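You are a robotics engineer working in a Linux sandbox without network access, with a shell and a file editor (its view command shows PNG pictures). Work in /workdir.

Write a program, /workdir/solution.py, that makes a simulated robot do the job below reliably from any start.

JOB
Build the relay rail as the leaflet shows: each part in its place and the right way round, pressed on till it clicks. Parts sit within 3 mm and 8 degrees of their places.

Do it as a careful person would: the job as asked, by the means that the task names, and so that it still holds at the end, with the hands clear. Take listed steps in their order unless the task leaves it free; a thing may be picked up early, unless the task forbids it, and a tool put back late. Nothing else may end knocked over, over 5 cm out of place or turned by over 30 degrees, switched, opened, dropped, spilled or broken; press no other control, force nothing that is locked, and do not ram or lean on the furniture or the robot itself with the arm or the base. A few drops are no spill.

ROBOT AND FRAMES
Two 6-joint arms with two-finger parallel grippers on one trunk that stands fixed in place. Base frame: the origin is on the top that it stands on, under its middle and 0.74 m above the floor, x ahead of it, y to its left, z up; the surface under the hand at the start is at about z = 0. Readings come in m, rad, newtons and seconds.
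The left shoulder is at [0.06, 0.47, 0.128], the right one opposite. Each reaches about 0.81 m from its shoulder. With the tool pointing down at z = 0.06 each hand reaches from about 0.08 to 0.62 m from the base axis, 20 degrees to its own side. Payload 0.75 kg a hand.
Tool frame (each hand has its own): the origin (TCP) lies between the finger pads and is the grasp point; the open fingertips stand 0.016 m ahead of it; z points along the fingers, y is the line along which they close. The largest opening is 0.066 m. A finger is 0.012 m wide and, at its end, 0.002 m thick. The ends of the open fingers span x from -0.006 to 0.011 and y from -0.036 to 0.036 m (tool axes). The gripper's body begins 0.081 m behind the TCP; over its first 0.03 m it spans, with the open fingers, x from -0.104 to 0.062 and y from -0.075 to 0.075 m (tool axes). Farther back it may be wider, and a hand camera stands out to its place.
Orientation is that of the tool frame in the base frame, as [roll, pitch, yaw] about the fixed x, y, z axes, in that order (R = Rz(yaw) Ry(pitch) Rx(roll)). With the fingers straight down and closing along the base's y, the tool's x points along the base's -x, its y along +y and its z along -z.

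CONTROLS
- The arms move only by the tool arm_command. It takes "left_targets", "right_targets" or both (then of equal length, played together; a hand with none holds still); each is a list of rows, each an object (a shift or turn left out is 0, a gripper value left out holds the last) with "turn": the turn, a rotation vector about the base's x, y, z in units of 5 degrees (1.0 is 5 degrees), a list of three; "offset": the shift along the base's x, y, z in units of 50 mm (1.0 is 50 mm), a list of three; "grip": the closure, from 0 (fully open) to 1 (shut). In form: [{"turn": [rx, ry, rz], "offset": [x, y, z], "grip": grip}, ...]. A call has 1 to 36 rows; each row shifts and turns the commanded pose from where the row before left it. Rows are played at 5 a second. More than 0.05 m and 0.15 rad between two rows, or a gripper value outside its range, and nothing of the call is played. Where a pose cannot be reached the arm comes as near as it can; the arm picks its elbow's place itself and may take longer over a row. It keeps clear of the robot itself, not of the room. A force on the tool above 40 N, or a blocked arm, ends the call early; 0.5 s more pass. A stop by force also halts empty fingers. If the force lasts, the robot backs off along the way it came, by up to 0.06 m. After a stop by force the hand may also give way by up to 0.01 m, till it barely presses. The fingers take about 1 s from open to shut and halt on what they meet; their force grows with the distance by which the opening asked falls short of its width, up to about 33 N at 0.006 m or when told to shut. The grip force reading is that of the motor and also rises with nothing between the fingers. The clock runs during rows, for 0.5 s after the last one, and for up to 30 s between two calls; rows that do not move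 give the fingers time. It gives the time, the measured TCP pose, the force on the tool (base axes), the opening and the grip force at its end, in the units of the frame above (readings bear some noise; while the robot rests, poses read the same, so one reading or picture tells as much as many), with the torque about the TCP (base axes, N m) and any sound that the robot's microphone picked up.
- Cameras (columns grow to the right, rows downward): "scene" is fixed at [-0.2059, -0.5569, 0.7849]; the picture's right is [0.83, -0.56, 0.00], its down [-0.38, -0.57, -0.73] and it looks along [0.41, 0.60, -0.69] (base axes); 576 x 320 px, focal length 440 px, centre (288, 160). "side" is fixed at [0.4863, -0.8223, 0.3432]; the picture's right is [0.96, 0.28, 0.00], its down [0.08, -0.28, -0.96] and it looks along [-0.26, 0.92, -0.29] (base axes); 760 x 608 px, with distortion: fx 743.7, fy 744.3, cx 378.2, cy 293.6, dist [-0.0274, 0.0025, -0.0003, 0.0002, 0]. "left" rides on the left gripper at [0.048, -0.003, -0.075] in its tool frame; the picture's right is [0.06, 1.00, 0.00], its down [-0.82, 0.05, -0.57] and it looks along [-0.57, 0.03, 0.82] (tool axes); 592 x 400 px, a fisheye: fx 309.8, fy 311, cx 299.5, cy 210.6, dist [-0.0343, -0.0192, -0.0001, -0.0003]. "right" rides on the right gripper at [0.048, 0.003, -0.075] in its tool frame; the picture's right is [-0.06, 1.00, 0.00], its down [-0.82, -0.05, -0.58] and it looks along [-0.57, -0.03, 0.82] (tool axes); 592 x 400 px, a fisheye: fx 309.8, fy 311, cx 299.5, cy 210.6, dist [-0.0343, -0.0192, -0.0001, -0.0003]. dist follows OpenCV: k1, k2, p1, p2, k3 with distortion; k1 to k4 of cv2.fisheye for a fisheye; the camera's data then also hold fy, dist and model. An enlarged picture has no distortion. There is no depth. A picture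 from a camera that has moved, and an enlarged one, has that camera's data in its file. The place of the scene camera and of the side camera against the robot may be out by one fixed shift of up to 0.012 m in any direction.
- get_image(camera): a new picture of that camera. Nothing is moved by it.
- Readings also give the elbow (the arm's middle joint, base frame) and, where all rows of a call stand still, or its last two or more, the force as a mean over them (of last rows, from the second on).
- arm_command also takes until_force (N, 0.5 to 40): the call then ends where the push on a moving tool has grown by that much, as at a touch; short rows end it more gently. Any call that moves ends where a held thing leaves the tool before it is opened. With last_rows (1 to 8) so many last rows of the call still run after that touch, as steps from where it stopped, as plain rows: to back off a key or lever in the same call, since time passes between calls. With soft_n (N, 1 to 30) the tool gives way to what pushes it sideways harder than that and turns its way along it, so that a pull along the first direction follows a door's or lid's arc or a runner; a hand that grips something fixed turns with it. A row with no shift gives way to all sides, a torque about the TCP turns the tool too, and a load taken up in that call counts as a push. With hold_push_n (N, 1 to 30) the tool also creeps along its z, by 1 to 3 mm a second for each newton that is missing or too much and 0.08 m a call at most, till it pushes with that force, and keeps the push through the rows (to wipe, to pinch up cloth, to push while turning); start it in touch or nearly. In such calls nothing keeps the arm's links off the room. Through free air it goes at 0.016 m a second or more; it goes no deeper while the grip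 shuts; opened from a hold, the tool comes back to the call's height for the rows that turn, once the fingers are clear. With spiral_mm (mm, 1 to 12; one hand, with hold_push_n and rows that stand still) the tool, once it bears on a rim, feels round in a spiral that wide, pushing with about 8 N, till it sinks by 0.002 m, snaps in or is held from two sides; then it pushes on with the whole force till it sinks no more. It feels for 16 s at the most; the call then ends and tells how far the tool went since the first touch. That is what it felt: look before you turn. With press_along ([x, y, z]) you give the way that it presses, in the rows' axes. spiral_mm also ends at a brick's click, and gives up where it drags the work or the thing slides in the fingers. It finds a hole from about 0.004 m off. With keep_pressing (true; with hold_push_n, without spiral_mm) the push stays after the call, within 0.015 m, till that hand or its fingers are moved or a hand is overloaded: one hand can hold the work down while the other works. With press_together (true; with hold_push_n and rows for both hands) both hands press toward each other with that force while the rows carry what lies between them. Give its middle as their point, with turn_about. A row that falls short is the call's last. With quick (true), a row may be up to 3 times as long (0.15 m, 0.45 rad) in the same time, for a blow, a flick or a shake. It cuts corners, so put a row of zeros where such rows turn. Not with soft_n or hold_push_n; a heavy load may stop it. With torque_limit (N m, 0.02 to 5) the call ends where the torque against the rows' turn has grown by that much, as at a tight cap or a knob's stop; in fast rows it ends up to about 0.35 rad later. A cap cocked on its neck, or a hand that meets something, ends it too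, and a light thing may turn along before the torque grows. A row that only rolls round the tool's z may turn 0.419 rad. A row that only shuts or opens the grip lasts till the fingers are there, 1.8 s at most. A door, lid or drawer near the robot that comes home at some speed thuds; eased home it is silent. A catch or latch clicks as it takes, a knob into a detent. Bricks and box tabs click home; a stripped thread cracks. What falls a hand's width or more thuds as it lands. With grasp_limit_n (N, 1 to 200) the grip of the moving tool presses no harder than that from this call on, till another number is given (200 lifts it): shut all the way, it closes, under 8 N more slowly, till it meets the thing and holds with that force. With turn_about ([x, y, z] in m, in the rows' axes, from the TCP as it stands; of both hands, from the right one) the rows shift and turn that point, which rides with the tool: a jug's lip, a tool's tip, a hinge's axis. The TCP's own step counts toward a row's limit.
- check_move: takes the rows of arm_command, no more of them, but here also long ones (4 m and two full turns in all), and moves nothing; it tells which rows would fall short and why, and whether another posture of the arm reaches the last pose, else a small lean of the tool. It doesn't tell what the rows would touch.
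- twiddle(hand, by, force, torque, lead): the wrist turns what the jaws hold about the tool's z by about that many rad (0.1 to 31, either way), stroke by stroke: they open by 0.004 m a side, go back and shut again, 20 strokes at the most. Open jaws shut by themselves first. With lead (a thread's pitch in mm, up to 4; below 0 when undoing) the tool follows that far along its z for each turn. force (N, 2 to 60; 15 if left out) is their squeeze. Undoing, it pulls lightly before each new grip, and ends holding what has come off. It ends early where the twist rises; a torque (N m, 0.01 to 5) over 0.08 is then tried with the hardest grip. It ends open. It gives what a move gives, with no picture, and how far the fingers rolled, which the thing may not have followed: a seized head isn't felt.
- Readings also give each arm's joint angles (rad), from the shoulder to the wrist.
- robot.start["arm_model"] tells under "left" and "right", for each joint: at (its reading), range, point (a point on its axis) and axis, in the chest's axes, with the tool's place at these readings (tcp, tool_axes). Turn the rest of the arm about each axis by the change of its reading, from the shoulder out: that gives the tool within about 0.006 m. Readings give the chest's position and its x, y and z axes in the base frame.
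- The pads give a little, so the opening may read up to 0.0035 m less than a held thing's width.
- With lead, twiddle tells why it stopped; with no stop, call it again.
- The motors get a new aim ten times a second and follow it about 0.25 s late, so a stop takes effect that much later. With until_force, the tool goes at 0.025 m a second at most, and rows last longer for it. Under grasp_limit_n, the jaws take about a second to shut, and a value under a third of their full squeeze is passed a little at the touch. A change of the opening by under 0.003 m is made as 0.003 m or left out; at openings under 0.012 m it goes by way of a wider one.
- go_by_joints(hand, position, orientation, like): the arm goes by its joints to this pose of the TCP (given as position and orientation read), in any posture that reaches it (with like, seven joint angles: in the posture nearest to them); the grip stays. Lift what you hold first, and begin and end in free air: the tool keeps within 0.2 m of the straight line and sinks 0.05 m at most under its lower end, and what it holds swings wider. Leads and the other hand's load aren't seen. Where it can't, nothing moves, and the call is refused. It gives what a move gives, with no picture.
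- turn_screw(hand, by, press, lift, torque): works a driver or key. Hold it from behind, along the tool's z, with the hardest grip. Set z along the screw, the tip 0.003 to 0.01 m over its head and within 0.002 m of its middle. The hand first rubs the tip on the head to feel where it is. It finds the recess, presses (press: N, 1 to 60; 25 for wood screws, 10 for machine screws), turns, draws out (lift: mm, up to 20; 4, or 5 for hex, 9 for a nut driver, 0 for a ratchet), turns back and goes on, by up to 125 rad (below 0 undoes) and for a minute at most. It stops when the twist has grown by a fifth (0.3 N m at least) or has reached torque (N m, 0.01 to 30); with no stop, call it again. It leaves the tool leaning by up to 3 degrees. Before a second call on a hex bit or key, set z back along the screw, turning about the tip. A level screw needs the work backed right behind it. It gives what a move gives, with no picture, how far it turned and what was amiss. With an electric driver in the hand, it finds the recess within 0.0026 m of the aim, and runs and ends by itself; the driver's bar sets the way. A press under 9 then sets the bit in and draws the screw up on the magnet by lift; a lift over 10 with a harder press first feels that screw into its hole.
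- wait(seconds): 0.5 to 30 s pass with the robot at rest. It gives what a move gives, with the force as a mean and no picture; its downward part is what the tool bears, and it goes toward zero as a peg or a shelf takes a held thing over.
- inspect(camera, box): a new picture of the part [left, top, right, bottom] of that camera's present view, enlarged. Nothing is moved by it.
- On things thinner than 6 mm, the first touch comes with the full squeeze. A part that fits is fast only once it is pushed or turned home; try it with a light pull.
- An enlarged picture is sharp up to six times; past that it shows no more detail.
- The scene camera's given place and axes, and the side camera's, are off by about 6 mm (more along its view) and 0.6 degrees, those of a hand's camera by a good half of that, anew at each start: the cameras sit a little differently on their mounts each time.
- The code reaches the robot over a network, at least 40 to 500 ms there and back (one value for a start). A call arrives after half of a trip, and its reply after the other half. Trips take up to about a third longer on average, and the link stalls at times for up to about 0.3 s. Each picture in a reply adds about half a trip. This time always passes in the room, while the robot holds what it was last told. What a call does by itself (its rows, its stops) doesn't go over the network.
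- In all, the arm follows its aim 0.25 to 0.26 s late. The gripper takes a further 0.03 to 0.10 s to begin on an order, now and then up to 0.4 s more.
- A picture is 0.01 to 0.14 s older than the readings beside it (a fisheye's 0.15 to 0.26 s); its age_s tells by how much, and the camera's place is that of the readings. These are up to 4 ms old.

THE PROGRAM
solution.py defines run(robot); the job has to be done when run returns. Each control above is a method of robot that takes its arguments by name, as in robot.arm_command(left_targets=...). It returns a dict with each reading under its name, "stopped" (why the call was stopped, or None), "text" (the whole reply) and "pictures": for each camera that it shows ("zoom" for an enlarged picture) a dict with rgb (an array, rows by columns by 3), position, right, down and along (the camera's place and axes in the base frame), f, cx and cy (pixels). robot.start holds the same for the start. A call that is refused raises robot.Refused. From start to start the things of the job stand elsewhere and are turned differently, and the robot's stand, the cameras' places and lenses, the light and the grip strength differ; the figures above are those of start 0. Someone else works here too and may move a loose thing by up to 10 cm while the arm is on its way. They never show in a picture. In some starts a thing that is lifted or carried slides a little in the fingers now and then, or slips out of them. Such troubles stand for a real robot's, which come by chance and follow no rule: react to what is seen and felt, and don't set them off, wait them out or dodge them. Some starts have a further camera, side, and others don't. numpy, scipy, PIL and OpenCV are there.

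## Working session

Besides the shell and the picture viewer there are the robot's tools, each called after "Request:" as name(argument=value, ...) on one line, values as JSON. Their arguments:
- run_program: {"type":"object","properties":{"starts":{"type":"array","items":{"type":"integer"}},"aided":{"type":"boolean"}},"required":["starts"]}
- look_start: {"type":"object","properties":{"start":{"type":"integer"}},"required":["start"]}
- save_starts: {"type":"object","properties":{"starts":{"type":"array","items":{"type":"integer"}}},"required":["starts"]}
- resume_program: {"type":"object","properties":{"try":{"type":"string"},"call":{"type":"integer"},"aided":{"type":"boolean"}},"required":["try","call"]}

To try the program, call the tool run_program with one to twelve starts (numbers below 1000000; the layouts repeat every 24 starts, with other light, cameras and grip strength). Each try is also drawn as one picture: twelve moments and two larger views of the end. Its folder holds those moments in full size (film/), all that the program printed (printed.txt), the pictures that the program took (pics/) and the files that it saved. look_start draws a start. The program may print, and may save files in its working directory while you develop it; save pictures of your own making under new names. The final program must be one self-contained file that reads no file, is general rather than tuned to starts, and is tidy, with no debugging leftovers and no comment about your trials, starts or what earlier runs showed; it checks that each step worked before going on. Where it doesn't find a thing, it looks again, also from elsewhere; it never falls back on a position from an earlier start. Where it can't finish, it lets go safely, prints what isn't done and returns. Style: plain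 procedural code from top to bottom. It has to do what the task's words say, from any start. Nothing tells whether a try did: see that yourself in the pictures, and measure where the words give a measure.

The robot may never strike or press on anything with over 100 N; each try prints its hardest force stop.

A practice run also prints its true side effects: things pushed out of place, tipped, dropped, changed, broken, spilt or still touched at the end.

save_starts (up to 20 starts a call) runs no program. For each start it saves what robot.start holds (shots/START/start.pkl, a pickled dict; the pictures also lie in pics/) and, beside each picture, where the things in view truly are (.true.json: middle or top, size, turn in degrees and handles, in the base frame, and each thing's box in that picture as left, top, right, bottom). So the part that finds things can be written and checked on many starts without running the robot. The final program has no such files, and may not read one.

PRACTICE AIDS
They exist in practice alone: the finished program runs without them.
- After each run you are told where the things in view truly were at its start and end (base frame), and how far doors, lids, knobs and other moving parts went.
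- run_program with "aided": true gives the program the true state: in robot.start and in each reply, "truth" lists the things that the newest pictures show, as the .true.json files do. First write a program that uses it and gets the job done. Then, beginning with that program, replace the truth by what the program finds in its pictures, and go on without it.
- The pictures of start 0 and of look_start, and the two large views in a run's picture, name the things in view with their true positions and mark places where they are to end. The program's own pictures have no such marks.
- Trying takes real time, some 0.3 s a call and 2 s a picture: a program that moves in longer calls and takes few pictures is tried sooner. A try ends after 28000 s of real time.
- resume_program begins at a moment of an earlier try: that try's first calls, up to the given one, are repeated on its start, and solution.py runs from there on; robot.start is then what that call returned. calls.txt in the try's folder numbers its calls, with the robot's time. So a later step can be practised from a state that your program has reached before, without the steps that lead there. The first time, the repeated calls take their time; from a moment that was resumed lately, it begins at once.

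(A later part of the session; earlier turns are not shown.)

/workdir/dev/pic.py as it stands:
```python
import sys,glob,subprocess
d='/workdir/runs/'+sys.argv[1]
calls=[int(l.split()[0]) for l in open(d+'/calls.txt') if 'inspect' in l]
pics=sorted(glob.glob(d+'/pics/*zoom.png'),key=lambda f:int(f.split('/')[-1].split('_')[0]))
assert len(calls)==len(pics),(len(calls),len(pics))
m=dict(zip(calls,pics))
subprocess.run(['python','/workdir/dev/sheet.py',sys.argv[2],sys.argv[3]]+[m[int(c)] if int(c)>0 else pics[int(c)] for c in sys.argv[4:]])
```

```bash
cd /workdir; python dev/pic.py 035_start166 4 420 1211 1212 1226 1227 1245 1246 437 453; cat src/j_handle.py
```

```text
# ---------------------------------------------------------------- handling

def measure(cell, arm, part):
    """Looks closely at a loose part and round it. Returns whether it lies about where it was thought to."""
    shape, point, before = part["shape"], middle_of(part), part["pose"]
    options = (180, [radius_of(part) + 14, 120], 2 + (part["tries"] > 2), before[:3, 2] if shape["sign"] else None)
    views = look_round(cell, arm, point, *options) or look_round(cell, partner(cell, arm), point, *options)
    part["sure"] = True
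    if not views:
        return True
    close, screens = [close_up(view) for view in views[::2]], screens_near(cell, point, part)
    score, pose = laid(cell, shape, before, close, 5, screens)
    if part["hosts"] or score < 0.55:
        fresh = highest(best_pose(cell, shape, point, close[::way], True, screens) for way in (1, -1))
        score, pose = fresh if fresh[0] > score + 0.02 else (score, pose)
    log("measure", part["name"], score, dd(pose, before, shape), "gap", footing(cell, shape, pose), pose[2, :3])  # DEV
    [save_view(view, [(shape, pose)], "measure%d" % k) for k, view in enumerate(close)]  # DEV
    part["pose"] = right_way(shape, pose, close, screens)
    if score < GOOD_ENOUGH * standing(cell, 1, before, part["name"]) ** 0.3:
        cell["mistakes"].append((part["name"], point))
        lose(part, point)
    take_in(cell, views[1::2], part)
    return part["pose"] is not None and np.linalg.norm(middle_of(part) - point) < 14


def watch(cell, arm, probes):
    """Brings the other arm's camera to where it sees these points past this hand. Returns the arms that see them."""
    other, tool = partner(cell, arm), tool_of(arm)
    items = cell["fixtures"] + bodies(cell) + room_for(cell, other)[2:3]
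    items += [block(carry(tool, corners)) for corners in HOUSINGS + finger_hulls(arm["opening"])]
    screens = stack_planes([planes for item in items for planes in item["solids"][:2]])
    for distance in (240, 340):
        joints, ways = viewpoints(cell, other, probes.mean(0), distance, (0.55, 0.8, 1.05))
        masked = np.array([hidden(screens, probes, probes.mean(0) - distance * way).mean() for way in ways])
        costs = 8 * masked + 3 * (ways @ tool[:3, :3] @ SIGHT) ** 2 + 0.1 * strain(joints) + 0.5 * cell["dice"].random(len(ways))
        if any(travel(cell, other, joints[best], opening=66, rest=2) for best in np.argsort(costs)[:4] if masked[best] < 0.7):
            return [arm, other]
    return [arm]


def assembly_near(cell, point, but):
    """The edges of the plate and the mounted parts round a point, as one shape."""
    items = [(PLATE, np.eye(4))] + [(part["shape"], part["pose"]) for part in mounted(cell) if part is not but]
    whole = {key: np.concatenate([shape[key] @ pose[:3, :3].T for shape, pose in items]) for key in ("tangent", "wings", "normals")}
    whole.update({key: np.concatenate([shape[key] for shape, _ in items]) for key in ("bevel", "sides")})
    whole["edge"] = np.vstack([carry(pose, shape["edge"]) for shape, pose in items])
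    near = np.linalg.norm((whole["edge"] - point)[:, :2], axis=1) < 70
    solids = stack_planes([planes for shape, pose in items for planes in placed(shape["opaque"], pose)])
    return {key: values[near] for key, values in whole.items()} | {"middle": point, "opaque": solids}


def rail_views(cell, arms, part, pose):
    """Views of a part at or over its place, each set right by the plate and the mounted parts in it."""
    point, views = (carry(pose, part["shape"]["middle"]) + part["place"][:3, 3]) / 2, []
    assembly, screens = assembly_near(cell, point, part), screens_near(cell, point, part, [body(part["shape"], pose)])
    for arm in arms:
        view = close_up(snap(cell, arm, point, 62))
        prior = (np.eye(4), belief(UP, 2, 2, 0.4, 0.4))
        error, score, _ = fit_pose(assembly, np.eye(4), [dict(view, slack=0.01)], 3, prior, screens)
        log("register", score, dd(error, np.eye(4), assembly))  # DEV
        views.append(dict(view, pose=inverse(error) @ view["pose"], slack=0.3) if score > 0.25 else view)
    return views


def refit(cell, part, pose, views, weight):
    """Fits a part that is believed to be at a pose."""
    screens = screens_near(cell, carry(pose, part["shape"]["middle"]), part)
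    return judge(part["shape"], pose, views, 4, screens, (pose, weight))


def hover_over(cell, arm, tool, opening):
    """Sends the other arm aside, sets the fingers, and brings the empty hand to a pose."""
    if not park(cell, partner(cell, arm)):
        return False
    grip(cell, arm, opening)
    return travel(cell, arm, joints_for(arm, tool), rest=2)


def take(cell, part, move):
    """Grips a part and lifts it. Returns whether it is in the hand."""
    arm, grasp, opening = move["arm"], move["grasp"], move["width"] + move["slack"]
    tool = part["pose"] @ grasp
    above = unit(UP - tool[2, 1] * tool[:3, 1])
    if not hover_over(cell, arm, shift(*HOVER * above) @ tool, opening):
        part["missed"].append(tool[:3, 1])
        return False
    views = [close_up(snap(cell, arm, middle_of(part), radius_of(part) + 12))]
    suited, shown = colour_score(part["shape"], part["pose"], views, screens_near(cell, middle_of(part), part))
    score, pose = refit(cell, part, part["pose"], views, belief(UP, 1, 1.5, 3, 1.5))
    log("colour", suited, shown)  # DEV
    save_view(views[0], [(part["shape"], pose)], "take")  # DEV
    if shown > 0.3 and score < GOOD_ENOUGH * shown ** 0.5 * (1 if suited < 0.5 else 0.85 ** part["tries"]):
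        return False
    part["pose"] = pose if score > 0.25 else part["pose"]
    steer(cell, arm, part["pose"] @ grasp, (15 * above, 5 * above), 1.2)
    step, closing = difference(inverse(part["pose"]) @ tool_of(arm), grasp), grasp[:3, 1]
    if np.linalg.norm(step[:3]) < 4.5:
        grip(cell, arm, 0)
        log("take", step[:3], "width", move["width"], arm["opening"])  # DEV
        if abs(arm["opening"] + 0.9 - move["width"]) < 2.4:
            step = np.r_[step[:3] - closing * (step[:3] @ closing), closing * (step[3:] @ closing)]
            arm.update(part=part, hold=inverse(nudged(grasp, step)))
        else:
            grip(cell, arm, max(opening, arm["opening"] + 5))
    part["missed"] = [] if arm["part"] else part["missed"] + [tool_of(arm)[:3, 1]]
    rise(cell, arm, HOVER)
    return arm["part"] is part


def plan_shove(cell, part):
    """The push that best frees a part: the arm, the tool's first pose, and the push's way and length; or None."""
    shape, pose, obstacles, choices = part["shape"], part["pose"], cell["fixtures"] + bodies(cell, part), []
    tools = [turn(0, 0, yaw * DEG) @ turn(0, (180 + lean) * DEG, 0) @ TIP for yaw in range(0, 360, 30) for lean in (0, -25, 25)]
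    hands, own = {"tools": np.array(tools), "widths": np.ones(len(tools))}, body(shape, pose)
    bulk, points = carry(pose, shape["hulls"][0]), carry(pose, shape["face"][::2]) + 2 * UP
    for angle, share in itertools.product(range(0, 360, 30), (0, 0.6)):
        way, middle = turn(0, 0, angle * DEG)[:3, 0], (middle_of(part) + bulk.mean(0)) / 2
        line = middle + share * (bulk[:, 2].max() - middle[2]) * UP - np.arange(0, 80, 2)[:, None] * way
        start = line[np.argmax(outside_by(own["solids"], line).min(1) > 11)]
        length = 5 * np.cumprod(gaps(obstacles, points + np.arange(5, 30, 5)[:, None, None] * way) > 0).sum()
        if length:
            costs = grasp_costs(cell, obstacles + [own], shift(*start), hands, 0)
            costs += sum(grasp_costs(cell, obstacles, shift(*(start + way * (length + 8) * k)), hands, 0) for k in (0.5, 1))
            after = grasp_costs(cell, obstacles, shift(*way * length) @ pose, grasps_of(shape), 14).min()
            cost = costs.min() / 3 + min(after, 40) - length + 8 * share + 8 * cell["dice"].random()
            side, hand = divmod(costs.argmin(), len(tools))
            choices.append((cost, (cell["arms"][side], shift(*start) @ tools[hand], way, length)))
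    cost, push = min(choices, key=lambda choice: choice[0], default=(NEVER, None))
    return push if cost < NEVER / 4 else None


def shove(cell, part):
    """Pushes a part a little way with the shut fingers, toward where it can be taken more easily."""
    push, part["missed"] = plan_shove(cell, part), []
    log("SHOVE", part["name"], push and (push[0]["name"], push[1][:3, 3], push[2], push[3]))  # DEV
    if push is None:
        return
    arm, tool, way, length = push
    if hover_over(cell, arm, shift(0, 0, HOVER) @ tool, 0):
        if steer(cell, arm, tool, (15 * UP, 5 * UP), 2, 1):
            steer(cell, arm, shift(*way * (length + 8)) @ tool, -np.arange(length + 2, 0, -6)[:, None] * way, 3, 1)
            pushed = max(0, (tool_of(arm) - tool)[:3, 3] @ way - 8)
            part.update(pose=shift(*way * pushed) @ part["pose"], sure=False)
            glide(cell, arm, shift(*way * -5) @ tool_of(arm))
        rise(cell, arm, HOVER)


def check_hold(cell, arm, views):
    """Finds how the part sits in the fingers, where it may have slid or swung. Returns whether the views tell."""
    tool, part, shape = tool_of(arm), arm["part"], arm["part"]["shape"]
    screens = screens_near(cell, tool[:3, 3], part)
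    fits = [refit(cell, part, tool @ arm["hold"], views, belief(tool[:3, 1], 1.5, 2, 4, 1.5))]
    for angle, drop in ((0, 0), (0, 7), (-12, 0), (12, 0), (-26, 0), (26, 0)):
        swung = shift(0, 0, -drop) @ tool @ shift(*PINCH) @ turn(0, angle * DEG, 0) @ shift(*-PINCH) @ arm["hold"]
        prior = (swung, belief(tool[:3, 1], 1.5, 10, 20, 2))
        score, pose = judge(shape, fit_pose(shape, swung, views, 9, prior, screens)[0], views, 3, screens, prior)
        fits.append((score - 0.04, pose))
    score, pose = highest(fits)
    log("hold", score, dd(pose, tool @ arm["hold"], shape))  # DEV
    [save_view(view, [(shape, pose)] + [(h["shape"], h["pose"], (0, 255, 255)) for h in part["hosts"] if h["done"]], "hold%d" % k) for k, view in enumerate(views)]  # DEV
    if score > 0.2:
        arm["hold"] = inverse(tool) @ right_way(shape, pose, views, screens)
    return score > 0.2


def let_go(cell, arm, slack):
    part, arm["part"] = arm["part"], None
    if part:
        part["pose"] = tool_of(arm) @ arm["hold"]
        grip(cell, arm, arm["opening"] + 1 + slack)
    rise(cell, arm, HOVER)


def put_down(cell, arm, rest=None):
    """Puts the held part on the table, at the rest if that still suits the way in which it is held."""
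    part = arm["part"]
    for _ in range(4):
        if arm["part"] and (rest is None or held_cost(cell, arm, rest, 12) >= NEVER):
            rest = rest_for_held(cell, arm)
        if not arm["part"] or rest is None:
            break
        if travel(cell, arm, joints_for(arm, shift(0, 0, HOVER) @ rest @ inverse(arm["hold"])), rest=2):
            point = carry(tool_of(arm) @ arm["hold"], part["shape"]["middle"])
            check_hold(cell, arm, [close_up(snap(cell, arm, point, radius_of(part) + 12))])
            if held_cost(cell, arm, rest, 12) < NEVER:
                steer(cell, arm, shift(0, 0, -1) @ rest @ inverse(arm["hold"]), (14 * UP, 4 * UP), 3, 1)
                if not arm["part"] or height_over(arm, rest @ inverse(arm["hold"])) < 5:
                    return let_go(cell, arm, 12)
                rise(cell, arm, 25)
        rest = None
    if arm["part"]:
        drop = carry(tool_of(arm) @ arm["hold"], part["shape"]["corners"])[:, 2].min()
        steer(cell, arm, shift(0, 0, -drop) @ tool_of(arm), np.arange(drop - 5, 0, -5)[:, None] * UP, 3, 1)
    return let_go(cell, arm, 12)


def height_over(arm, tool):
    return carry(tool_of(arm) - tool, PINCH)[2]


def press(cell, arm, tool, rim, forces):
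    """Bears down toward a pose, harder and harder till there is a click, then eases off without lifting.

    It gives up early where the hand stays higher than the rim. Returns whether it got below that.
    """
    clicks, part = cell["clicks"], arm["part"]
    for force in forces:
        height, arm["goal"] = height_over(arm, tool), arm["joints"]
        if cell["clicks"] > clicks or height < -5 or (height > rim and force > 10) or arm["part"] is not part:
            break
        aim = nudged(tool_of(arm), 0.6 * difference(shift(0, 0, height - 1.5) @ tool, tool_of(arm)))
        if not drive(cell, arm, [joints_for(arm, aim)], force=force):
            break
        log("press", force, dd(tool_of(arm) @ shift(*PINCH), tool @ shift(*PINCH)), LAST[0][arm["name"] + "_ft_force"])  # DEV
    sunk, arm["goal"] = height_over(arm, tool) < rim or cell["clicks"] > clicks, arm["joints"]
    if arm["in_step"]:
        drive(cell, arm, [arm["joints"]], force=4)
    return sunk


def insert(cell, arm, tool, aside):
    """Lowers the held part onto the rail or into its hosts and presses it; on the rail it comes down aside of its neighbour."""
    depth = arm["part"]["depth"]
    if not steer(cell, arm, shift(aside, 0, depth + 2.5) @ tool, (9 * UP, 3.5 * UP), [0.6, 0.6, 2.5], 5):
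        return False
    for height in [depth - 3, 2] if depth > 7 else [1.5]:
        arm["goal"] = arm["joints"]
        if not glide(cell, arm, shift(aside, 0, height) @ tool, 3):
            return False
        log("down", dd(tool_of(arm) @ shift(*PINCH), tool @ shift(*PINCH)))  # DEV
    if aside:
        steer(cell, arm, shift(0.3, 0, 1.8) @ tool, (), [0.8, 2, 3], 2)
    return arm["in_step"] and press(cell, arm, tool, depth - 1.5, range(3, 32, 3))


def examine(cell, eyes, part, lift):
    """Looks whether a part sits in its place the right way round, no higher than lift, and marks it so."""
    shape, seat = part["shape"], seat_of(part)
    views = rail_views(cell, eyes, part, seat)
    score, pose = highest(refit(cell, part, shift(0, 0, z) @ seat, views, belief(UP, 4, 4, 8, 8)) for z in (0, 4))
    pose = right_way(shape, pose, views, screens_near(cell, seat[:3, 3], part))
    [save_view(view, [(shape, pose)], "done%d" % k) for k, view in enumerate(views)]  # DEV
    miss = carry(pose - part["place"], shape["middle"])
    part["done"] = bool(score > 0.15 and np.linalg.norm(miss[:2]) < 2.6 and miss[2] < lift and apart(pose, seat)[1] < 7 * DEG)
    part["pose"] = shift(miss[0], miss[1] / 2, 0) @ part["place"] if part["done"] else pose
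    log("EXAMINE", part["name"], part["done"], score, miss, "clicks", cell["clicks"], len(mounted(cell)))  # DEV
    return part["done"]


def mount(cell, arm, part):
    """Brings the held part to its place, looks at both with two cameras, and presses it in; it stays in the hand if that fails."""
    last_on_rail = not part["hosts"] and not cell["parts"][part["number"] + 1]["done"]
    aside, misses = 3.5 * last_on_rail, 0
    for _ in range(6):
        cost, extra = min(((held_cost(cell, arm, seat_of(part) @ extra, 5), extra) for extra in turns_of(part["shape"])),
                          key=lambda choice: choice[0])
        hover, hold = shift(4 * aside, 0, part["depth"] + 20) @ seat_of(part) @ extra, arm["hold"]
        log("mount cost", cost)  # DEV
        if cost >= NEVER or misses > 2 or not arm["part"] or not travel(cell, arm, joints_for(arm, hover @ inverse(hold)), rest=2):
            return
        probes = [carry(hover, part["shape"]["hulls"][0]), carry(part["place"], box(20, 30, 2) + (part["depth"] + 4) * UP)]
        eyes = watch(cell, arm, np.vstack(probes))
        views = rail_views(cell, eyes, part, tool_of(arm) @ hold)
        if not (arm["part"] and check_hold(cell, arm, views)):
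            misses += 1
        elif arm["in_step"] and all(np.less(apart(inverse(arm["hold"]), inverse(hold)), (6, 8 * DEG))):
            for host in part["hosts"]:
                host["pose"] = refit(cell, host, host["pose"], views, belief(UP, 0.1, 0.4, 0.5, 0.1))[1]
            chance = unit(cell["dice"].normal(size=2)) * 0.7 * misses
            if insert(cell, arm, shift(*chance, 0) @ seat_of(part) @ extra @ inverse(arm["hold"]), aside) or not arm["part"]:
                let_go(cell, arm, 6)
                cell["suspect"] = carry(part["place"], part["shape"]["middle"])
                examine(cell, eyes, part, part["depth"] - 1.5)
                return
            misses += 1
            rise(cell, arm, 20)
        park(cell, partner(cell, arm))


def push_home(cell, part):
    """Presses on top of a part that sits in its place, with the fingertips, and looks whether it is down."""
    top = part["place"] @ shift(0, -5 * ("socket" in part["name"]), part["shape"]["size"][2])
    opening, choices = 33 * (part["name"] == "fuse terminal"), []
    for arm, yaw, lean in itertools.product(cell["arms"], range(0, 360, 180 if opening else 90), (0, -20, 20)):
        tool = top @ turn(0, 0, yaw * DEG) @ turn(0, (180 + lean) * DEG, 0) @ TIP
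        cost = strain(joints_for(arm, tool)) + crowding(cell["fixtures"] + bodies(cell, part), tool, opening + 1, 0) + abs(lean) / 4
        choices.append((cost + 2 * cell["dice"].random(), arm, tool))
    cost, arm, tool = min(choices, key=lambda choice: choice[0])
    log("PUSH", part["name"], arm["name"], cost)  # DEV
    if cost < NEVER and hover_over(cell, arm, shift(0, 0, HOVER) @ tool, 60):
        eyes = watch(cell, arm, carry(top, box(*part["shape"]["size"][:2], 2) + 2 * UP))
        if examine(cell, eyes, part, part["depth"] - 1.5):
            grip(cell, arm, opening)
            steer(cell, arm, shift(0, 0, 4) @ tool, (14 * UP, 6 * UP), [0.8, 0.8, 4], 3)
            press(cell, arm, tool, 12, range(4, 35, 3))
            rise(cell, arm, HOVER)
            grip(cell, arm, 60)
            examine(cell, eyes, part, 2.0)


def make_fast(cell):
    """Presses on the mounted parts round the last doubtful spot, till each of them has been heard to click."""
    def distance(part):
        return np.linalg.norm(middle_of(part) - cell["suspect"])

    suspects = sorted((part for part in mounted(cell) if distance(part) < 60), key=distance)
    for part in suspects[:6] + suspects[:1]:
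        if cell["clicks"] < len(mounted(cell)):
            push_home(cell, part)
    if suspects and cell["clicks"] < len(mounted(cell)):
        print("A click is missing at or near the", suspects[0]["name"] + ".")
    cell["clicks"] = len(mounted(cell))
```

View /workdir/tmp/m.png

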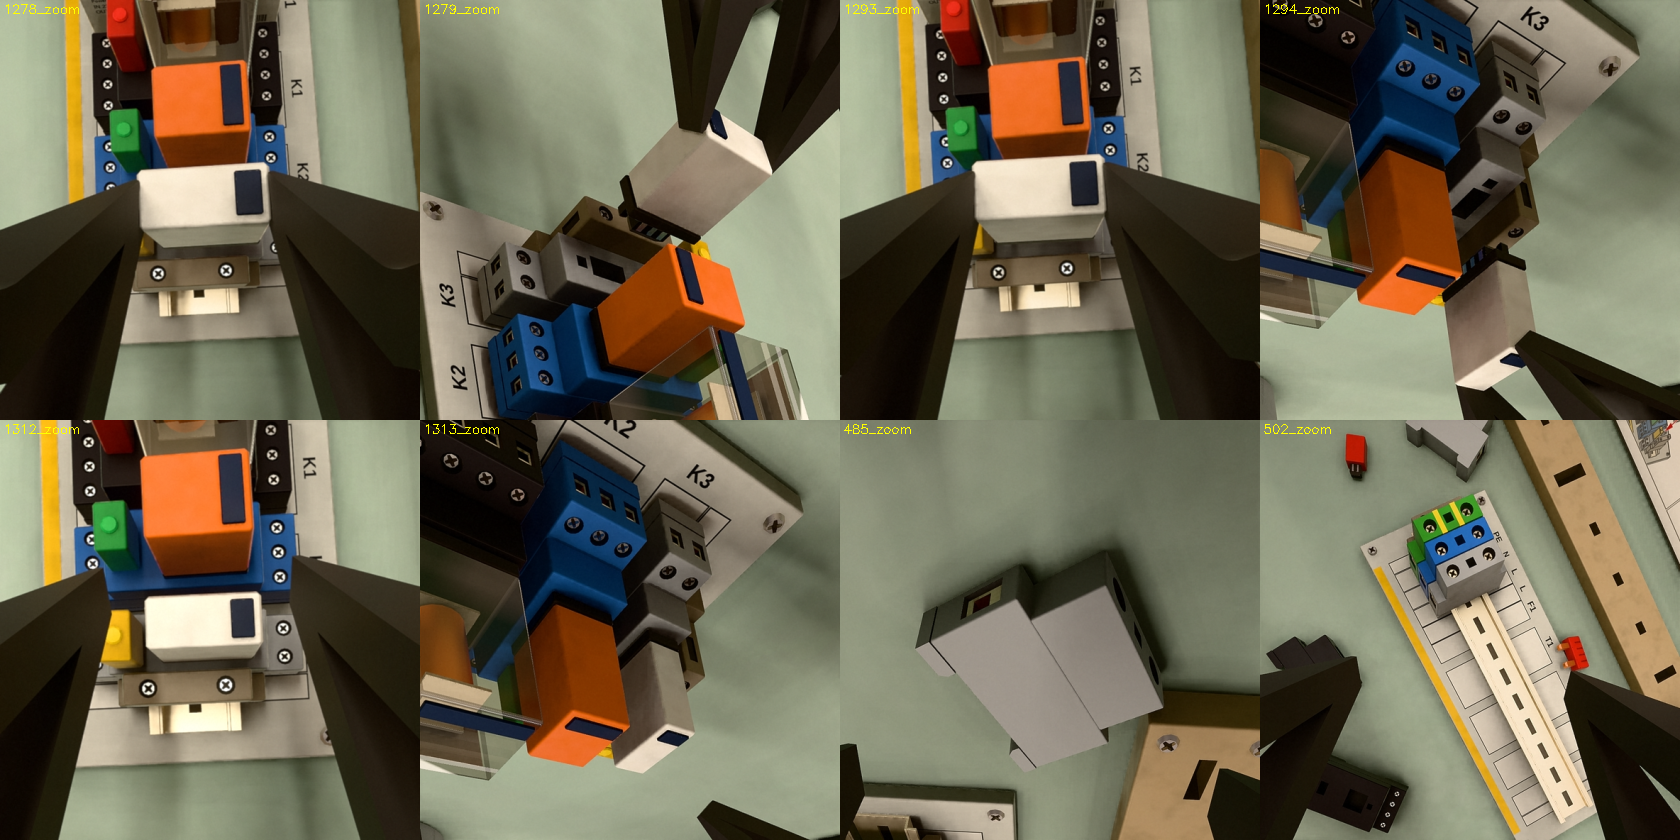

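```bash
cd /workdir && awk '($1>=376&&$1<=470)||($1>=1209&&$1<=1246){printf "%s:%s%.1f ", $1, substr($4,1,1), $2-p} {p=$2}' runs/035_start166/calls.txt; echo; ls runs/035_start166 runs/035_start166/film; cat src/f_motion.py
```

```text
376:g2.2 377:a5.5 378:g0.8 379:a2.4 380:i0.1 381:i0.1 382:a3.5 383:i0.0 384:i0.2 385:a1.5 386:a5.2 387:a5.0 388:i0.1 389:a1.9 390:a1.5 391:a1.6 392:a2.2 393:g1.7 394:a1.8 395:i0.1 396:i0.1 397:a4.5 398:i0.0 399:i0.2 400:a1.5 401:a5.2 402:a5.0 403:i0.1 404:a1.9 405:a1.6 406:a2.3 407:g1.7 408:a1.8 409:i0.2 410:i0.1 411:a3.8 412:i0.1 413:i0.1 414:a4.7 415:i0.0 416:i0.2 417:a1.5 418:a4.8 419:a4.8 420:i0.1 421:a1.9 422:a1.5 423:a1.8 424:a2.2 425:a3.4 426:i0.1 427:a3.0 428:i0.1 429:g1.8 430:a3.4 431:i0.0 432:i0.2 433:a3.0 434:i0.1 435:i0.1 436:a3.7 437:i0.0 438:i0.2 439:a2.3 440:a2.8 441:a1.9 442:a1.5 443:a1.2 444:a1.6 445:a1.6 446:a1.6 447:a1.6 448:a1.6 449:a1.1 450:a1.6 451:a2.2 452:a3.8 453:i0.1 454:a2.8 455:i0.1 456:a2.7 457:i0.1 458:i0.1 459:a3.2 460:i0.1 461:i0.1 462:a3.1 463:i0.3 464:i0.1 465:g1.9 466:a1.4 467:i0.1 468:i0.1 469:a3.0 470:i0.1 1209:g0.9 1210:a5.2 1211:i0.1 1212:i0.2 1213:a1.8 1214:a1.6 1215:a1.2 1216:a1.8 1217:a1.8 1218:a1.2 1219:a1.2 1220:a1.2 1221:a1.1 1222:a2.1 1223:a4.8 1224:a2.8 1225:a5.8 1226:i0.1 1227:i0.1 1228:a1.9 1229:a1.6 1230:a1.2 1231:a1.2 1232:a1.2 1233:a1.8 1234:a1.7 1235:a1.2 1236:a1.2 1237:a1.2 1238:a1.2 1239:a1.2 1240:a1.2 1241:a1.2 1242:a1.2 1243:a1.4 1244:a2.1 1245:i0.1 1246:i0.2 
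runs/035_start166:
calls.txt
film
film.png
pics
printed.txt
solution.py

runs/035_start166/film:
00_0s.png
01_62s.png
02_117s.png
03_197s.png
04_319s.png
05_496s.png
06_757s.png
07_935s.png
08_1152s.png
09_1427s.png
10_1758s.png
11_2126s.png


# ---------------------------------------------------------------- moving

PLAY, PLAY_BY_SAG = np.array([2.7, 1.6, 4.6, 1.8, 2.8, 2.5]) / 1000, np.array([0, 0.61, 0.24, 0.13, 0, 0])
STIFFNESS = np.array([90, 310, 330, 75, 95, 13]) * 1000
DROOP = np.array([0, 25, 18.2, 91, 44, 0]) / 1e6


def sag(joints):
    """How far the joints give under the arm's own weight."""
    elbow, wrist, tool, axes = links(joints)
    tip = tool[..., :3, 3]
    levers = [tip, wrist + (elbow + tip) / 2, wrist + tip / 2 - 1.5 * elbow] + [(tip - wrist) / 2] * 3
    return -cross(axes, np.stack(levers, -2))[..., 2] * DROOP


def listen(cell, arm, reply):
    """Counts the parts that are heard to click in or come off."""
    heard = reply.get("heard", "")
    cell["clicks"] += heard.count("snap") - heard.count("pop")
    if "pop" in heard:
        cell["suspect"] = carry(tool_of(arm), PINCH)
    return reply


def command(cell, arm, rows):
    """Plays rows and notes the readings and sounds. Returns whether all of them were played; a stop upsets both arms' aims."""
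    reply = listen(cell, arm, cell["robot"].arm_command(**{arm["name"] + "_targets": rows}))
    played = not (reply["stopped"] or "out of reach" in reply["text"])
    for each in cell["arms"]:
        take_readings(each, reply)
        if each["part"] and each["opening"] < 2.5:
            print("The", each["part"]["name"], "has slipped out of the fingers; it will be looked for.")
            lose(each["part"], tool_of(each)[:3, 3])
            each["part"] = None
        if not played:
            each.update(aim=links(each["joints"] - sag(each["joints"]))[2], goal=each["joints"], in_step=False)
    return played


def allowed(cell, arm, rows, path):
    """Asks the controller about rows that come near the robot itself, and remembers the postures that it refuses."""
    if body_gaps(arm, path).min() > 45:
        return True
    short = re.search(r"fall short: row ([\d, ]+)", cell["robot"].check_move(**{arm["name"] + "_targets": rows})["text"])
    if short:
        numbers = short[1].split(",")
        arm["refused"] += [path[min(int(number), len(path)) - 1] for number in (numbers[0], numbers[-1])]
        log("REFUSED", arm["name"], arm["refused"][-2:], body_gaps(dict(arm, refused=[]), np.array(arm["refused"][-2:])))  # DEV
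    return not short or body_gaps(arm, path[-1]) > body_gaps(arm, path[0]) + 10 and int(numbers[-1]) < 3


def closure(opening):
    return float(np.clip(1 - opening / 66, 0, 1))


def grip(cell, arm, opening):
    command(cell, arm, [{"grip": closure(opening)}])


def drive(cell, arm, path, opening=None, rest=1, force=0.0):
    """Follows a joint path, aiming beyond it by the joints' friction and sag, and by what bears down with force (N).

    While it bears down, the controller isn't asked first, since a click would get lost in that call.
    """
    path = np.vstack([arm["goal"], path])
    ways, sags = np.clip(np.diff(path, axis=0) / 0.0004, -1, 1), sag(path)
    joints, load = path[-1] + arm["offsets"], np.array([0, 0, -force])
    torques = jacobian(joints).T @ np.r_[load, cross(links(joints)[2][:3, :3] @ PINCH, load)]
    aims = path + np.vstack([ways[:1], ways]) * (PLAY + PLAY_BY_SAG * np.abs(sags)) - sags + arm["trim"] + torques / STIFFNESS
    for some in np.array_split(np.arange(len(path)), len(path) // 31 + 1):
        aim, rows = arm["aim"], []
        for pose in links(aims[some])[2]:
            step = difference(pose, aim)
            step = np.round(step / max(1, np.linalg.norm(step[:3]) / 49.5, np.linalg.norm(step[3:]) / 0.148), 6)
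            rows.append({"offset": (step[:3] / 50).tolist(), "turn": (step[3:] / (5 * DEG)).tolist()})
            aim = nudged(aim, step)
        if opening is not None:
            rows[0]["grip"] = closure(opening)
        if not (force or allowed(cell, arm, rows, path[some])):
            return False
        arm.update(aim=aim, goal=path[some[-1]])
        if not command(cell, arm, rows + [{"offset": [0, 0, 0]}] * rest):
            return False
    return True


def get_in_step(cell, arm):
    """Rises a little by the joints, after which the commanded pose is known again."""
    aim = shift(0, 0, 15) @ links(arm["joints"])[2]
    angles = [np.arctan2(aim[2, 1], aim[2, 2]), -np.arcsin(aim[2, 0]), np.arctan2(aim[1, 0], aim[0, 0])]
    try:
        reply = cell["robot"].go_by_joints(hand=arm["name"], position=((aim[:3, 3] + arm["origin"]) / 1000).tolist(),
                                           orientation=np.array(angles).tolist(),
                                           like=np.insert(arm["joints"] * SIGNS[arm["name"]], 2, 0).tolist())
        take_readings(arm, listen(cell, arm, reply))
        arm.update(aim=aim, goal=arm["joints"], trim=np.zeros(6), in_step=not reply["stopped"])
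    except cell["robot"].Refused:
        log("go_by_joints refused", __import__("sys").exc_info()[1])  # DEV
        arm["goal"] = arm["joints"]


def paced(arm, path, pace):
    """Thins a dense joint path to rows of at most pace mm that ease in and out."""
    steps = np.diff(tool_at(arm, path), axis=0)
    efforts = [np.linalg.norm(steps[:, :3, 3], axis=1) / pace, np.linalg.norm(steps[:, :3, :3], axis=(1, 2)) / 0.175,
               np.abs(np.diff(path, axis=0)).max(1) / 0.2]
    effort = np.r_[0, np.cumsum(np.max(efforts, 0) + 1e-9)]
    order = np.arange(int(effort[-1] + 2.6) if effort[-1] > 0.5 else 1)
    shares = np.minimum(1, 0.3 + 0.4 * np.minimum(order, order[::-1]))
    marks = np.cumsum(shares) / shares.sum() * effort[-1]
    return np.column_stack([np.interp(marks, effort, column) for column in path.T])


def straight(arm, start, end):
    """The joints along a straight move of the tool."""
    step = difference(end, start)
    return joints_for(arm, np.array([nudged(start, step * share) for share in np.linspace(0, 1, 9)]))


def glide(cell, arm, tool, pace=12, **options):
    return drive(cell, arm, paced(arm, straight(arm, tool_at(arm, arm["goal"]), tool), pace), **options)


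def steer(cell, arm, tool, offsets, tolerance, tries=4):
    """Goes to a pose by way of these offsets from it, mending the aim till the readings show the fingertips there.

    Returns False where the hand is held up on its way.
    """
    stages = [shift(*offset) @ tool for offset in offsets] + [tool] * tries
    for number, stage in enumerate(stages):
        arm["goal"] = arm["joints"]
        if not glide(cell, arm, stage, 10):
            return False
        miss = carry(tool_of(arm), PINCH) - carry(stage, PINCH)
        log("steer", number, miss.round(1))  # DEV
        if np.linalg.norm(miss) > (4 if number else 7):
            return False
        arm["trim"] = arm["trim"] + 0.8 / (1 + 0.6 * number) * (arm["goal"] - arm["joints"])
        if stage is tool and np.linalg.norm(miss / tolerance) < 1 + 0.12 * (number - len(offsets)):
            break
    return True


def rise(cell, arm, height):
    arm["goal"] = arm["joints"]
    return glide(cell, arm, shift(0, 0, height) @ tool_of(arm), rest=2)


def swing(arm, start, end, lift, bow):
    """A joint path on which the wrist goes straight, but for an arch upward and a bow of its place and its joints."""
    shares = np.linspace(0, 1, 41)[:, None]
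    progress = np.interp(shares, [0, 0.12, 0.88, 1], [0, 0.02, 0.98, 1]) if lift else shares
    path = start + (end - start) * progress + arm["offsets"]
    wrists = links(path[[0, -1]])[1]
    wrists = wrists[0] + (wrists[1] - wrists[0]) * progress + np.sin(np.pi * progress) * bow[:3]
    wrists[:, 2:] += lift * np.sin(np.pi / 2 * np.minimum(1, 5 * np.minimum(shares, 1 - shares)))
    return np.hstack([shoulder_joints(wrists), path[:, 3:] + np.sin(np.pi * progress) * bow[3:]]) - arm["offsets"]


def route(cell, arm, start, end):
    """The lowest free path between two postures, for the arm and what it holds; after the plain ones, chance ones are tried."""
    obstacles, best, best_gap = room_for(cell, arm), None, -np.inf
    outward = (links((start + end) / 2)[1] - links(np.array([start, end]))[1].mean(0)) * [1, 1, 0]
    plain = [(lift, np.r_[bow, 0, 0, 0]) for lift in (0, 25, 55, 100) for bow in ([0, 0, 0], outward, [90, 0, 0], [-70, 0, 0])]
    chance = zip(cell["dice"].uniform(20, 130, 70), cell["dice"].normal(size=(70, 6)) * [80, 80, 30, 0.3, 0.25, 0.7])
    for lift, bow in plain + list(chance):
        path = swing(arm, start, end, lift, bow)
        if (path < np.minimum(LOWEST, start) - 0.04).any() or (path > np.maximum(HIGHEST, start) + 0.04).any():
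            continue
        tools = tool_at(arm, path)
        gap = np.minimum(hand_gaps(obstacles, tools, arm["opening"]), arm_gaps(obstacles, arm, path))
        if arm["part"]:
            gap = np.minimum(gap, gaps(obstacles, spread(tools @ arm["hold"], arm["part"]["shape"]["edge"][::5])))
        spare = (gap - np.minimum(12, np.minimum(gap[0] + np.arange(41), gap[-1] + np.arange(41)[::-1]))).min()
        if spare > best_gap + 1:
            best, best_gap = path, spare
        if best_gap > -2:
            break
    return best if best_gap > -9 else None


def travel(cell, arm, joints, **options):
    """Goes to a posture through free air, and rises and tries again where the arm is stopped."""
    part = arm["part"]
    for _ in range(3):
        if not arm["in_step"]:
            get_in_step(cell, arm)
        arm["trim"] = arm["trim"] * np.exp(-2 * np.abs(joints - arm["goal"]).max())
        path = route(cell, arm, arm["goal"], joints)
        if path is None or arm["part"] is not part or body_gaps(arm, joints) < -10:
            log("no route", arm["name"], arm["goal"], joints)  # DEV
            return False
        if drive(cell, arm, paced(arm, path, 38), **options):
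            return arm["part"] is part
    return False
```

```bash
cd /workdir && cat src/k_main.py; python dev/pic.py 035_start166 6 300 380 383 388 395 398 403 409 412 415 420 426 428 431 434 437 453 455 457 460 463 477 484 491 493
```

```text
# ---------------------------------------------------------------- the job

RAIL_PARTS = ["end stop", "earth terminal", "neutral terminal", "line terminal", "line terminal", "fuse terminal", "power supply",
              "black socket", "blue socket", "grey socket", "end stop"]
PLUG_INS = [("bridge", (3, 4), 0, 12), ("fuse carrier", (5,), 0, 10), ("red lamp", (7,), -19.7, 8), ("green lamp", (8,), -19.7, 8),
            ("yellow lamp", (9,), -19.7, 8), ("clear relay", (7,), 7, 8), ("orange relay", (8,), 7, 8), ("white relay", (9,), 7, 8)]


def parts_list():
    """The parts in the leaflet's order, each with its place, the parts that it plugs into, and how deep it goes."""
    parts = [{"name": name, "place": shift(x, 0, RAIL_TOP - 5), "hosts": [], "depth": 5}
             for name, (x, _) in zip(RAIL_PARTS, FIELDS)]
    for name, numbers, y, depth in PLUG_INS:
        hosts = [parts[number] for number in numbers]
        place = np.mean([host["place"] for host in hosts], 0) @ shift(0, y, SHAPES[hosts[0]["name"]]["size"][2] - depth)
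        parts.append({"name": name, "place": place, "hosts": hosts, "depth": depth})
    for number, part in enumerate(parts):
        part.update(number=number, shape=SHAPES[part["name"]], pose=None, last_seen=None, sure=False, sought=False,
                    done=False, tries=0, missed=[])
    return parts


def handle(cell, part, aside=False):
    """Makes one move with a loose part, to its place or to the table. Returns False where there is no way to take it."""
    part["tries"] += 1
    for arm in cell["arms"]:
        arm["in_step"] = False
    move = plan(cell, part, aside)
    if not measure(cell, move["arm"] if move else nearer_arm(cell, middle_of(part)), part):
        return True
    move = plan(cell, part, aside) if len(part["missed"]) < 3 else None
    log("PLAN", part["name"], "aside" * aside, part["tries"], move and (move["arm"]["name"], round(float(cell["cost"])), move["rest"] is None, carry(move["grasp"], PINCH), move["grasp"][:3, 2]))  # DEV
    if move and take(cell, part, move):
        if move["rest"] is None:
            mount(cell, move["arm"], part)
        if move["arm"]["part"]:
            park(cell, partner(cell, move["arm"]))
            put_down(cell, move["arm"], move["rest"])
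    return move is not None


def take_stock(cell, wanted):
    """Searches for the wanted part and any that has newly gone missing, and looks closely at those that are in doubt."""
    wanted["sought"] = False
    for _ in range(3):
        search(cell, [part for part in cell["parts"] if part["pose"] is None and not part["sought"]])
        for part in lying(cell):
            if not (part["sure"] or part["done"] or part["pose"] is None):
                log("DOUBT", part["name"])  # DEV
                measure(cell, nearer_arm(cell, middle_of(part)), part)


def free_up(cell, part):
    """For a part that can't be taken: by turns, moves the nearest loose part away, and shoves the part itself."""
    spots = np.array([middle_of(part), part["place"][:3, 3]])
    distance, number = min(((np.linalg.norm(spots - middle_of(other), axis=1).min() + 15 * other["tries"], other["number"])
                            for other in lying(cell, part) if not other["done"]), default=(NEVER, 0))
    if not (distance < 60 + 20 * part["tries"] and part["tries"] % 2 and handle(cell, cell["parts"][number], aside=True)):
        shove(cell, part)


def advance(cell, part):
    """Does the next thing that brings a part nearer to being mounted: finds it, makes room, or moves it."""
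    if part["tries"] > 2:
        take_in(cell, look_at(cell, part["place"][:3, 3], 290, [150], 2))
    take_stock(cell, part)
    if part["pose"] is not None:
        first = (in_the_way(cell, part) + [part])[0]
        if not handle(cell, first, aside=first is not part):
            free_up(cell, first)


def get_bearings(cell):
    """Has each arm learn its errors from the plate, which from then on is the origin. Returns whether both did."""
    for arm in cell["arms"]:
        if not (park(cell, partner(cell, arm)) and calibrate(cell, arm)):
            print("The plate could not be made out with the", arm["name"], "hand's camera.")
            return False
    cell["fixtures"] = fixtures_round(cell["arms"])
    return True


def empty_hands(cell):
    for arm in cell["arms"]:
        arm["in_step"] = False
        if arm["part"]:
            put_down(cell, arm)


def work(cell):
    """Goes on with the first part that is not mounted, till all are, or one of them has had too many rounds."""
    rounds = np.zeros(len(cell["parts"]), int)
    while (part := next((part for part in cell["parts"] if not part["done"]), None)) and rounds[part["number"]] < 36:
        rounds[part["number"]] += 1 + 3 * (part["pose"] is None)
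        try:
            advance(cell, part)
            make_fast(cell)
        except (cell["robot"].Refused, ValueError, IndexError, cv2.error) as trouble:
            print("Beginning afresh with the", part["name"], "after this:", trouble)
            log("TROUBLE", __import__("traceback").format_exc())  # DEV
            empty_hands(cell)
        checkpoint(cell)  # DEV


def run(robot):
    cell = make_cell(robot)
    if get_bearings(cell):
        work(cell)
    for arm in sorted(cell["arms"], key=lambda arm: -tool_of(arm)[2, 3]):
        park(cell, arm)
    missing = [part["name"] for part in cell["parts"] if not part["done"]]
    print("Not mounted: " + ", ".join(missing) if missing else "All parts are mounted.")
```

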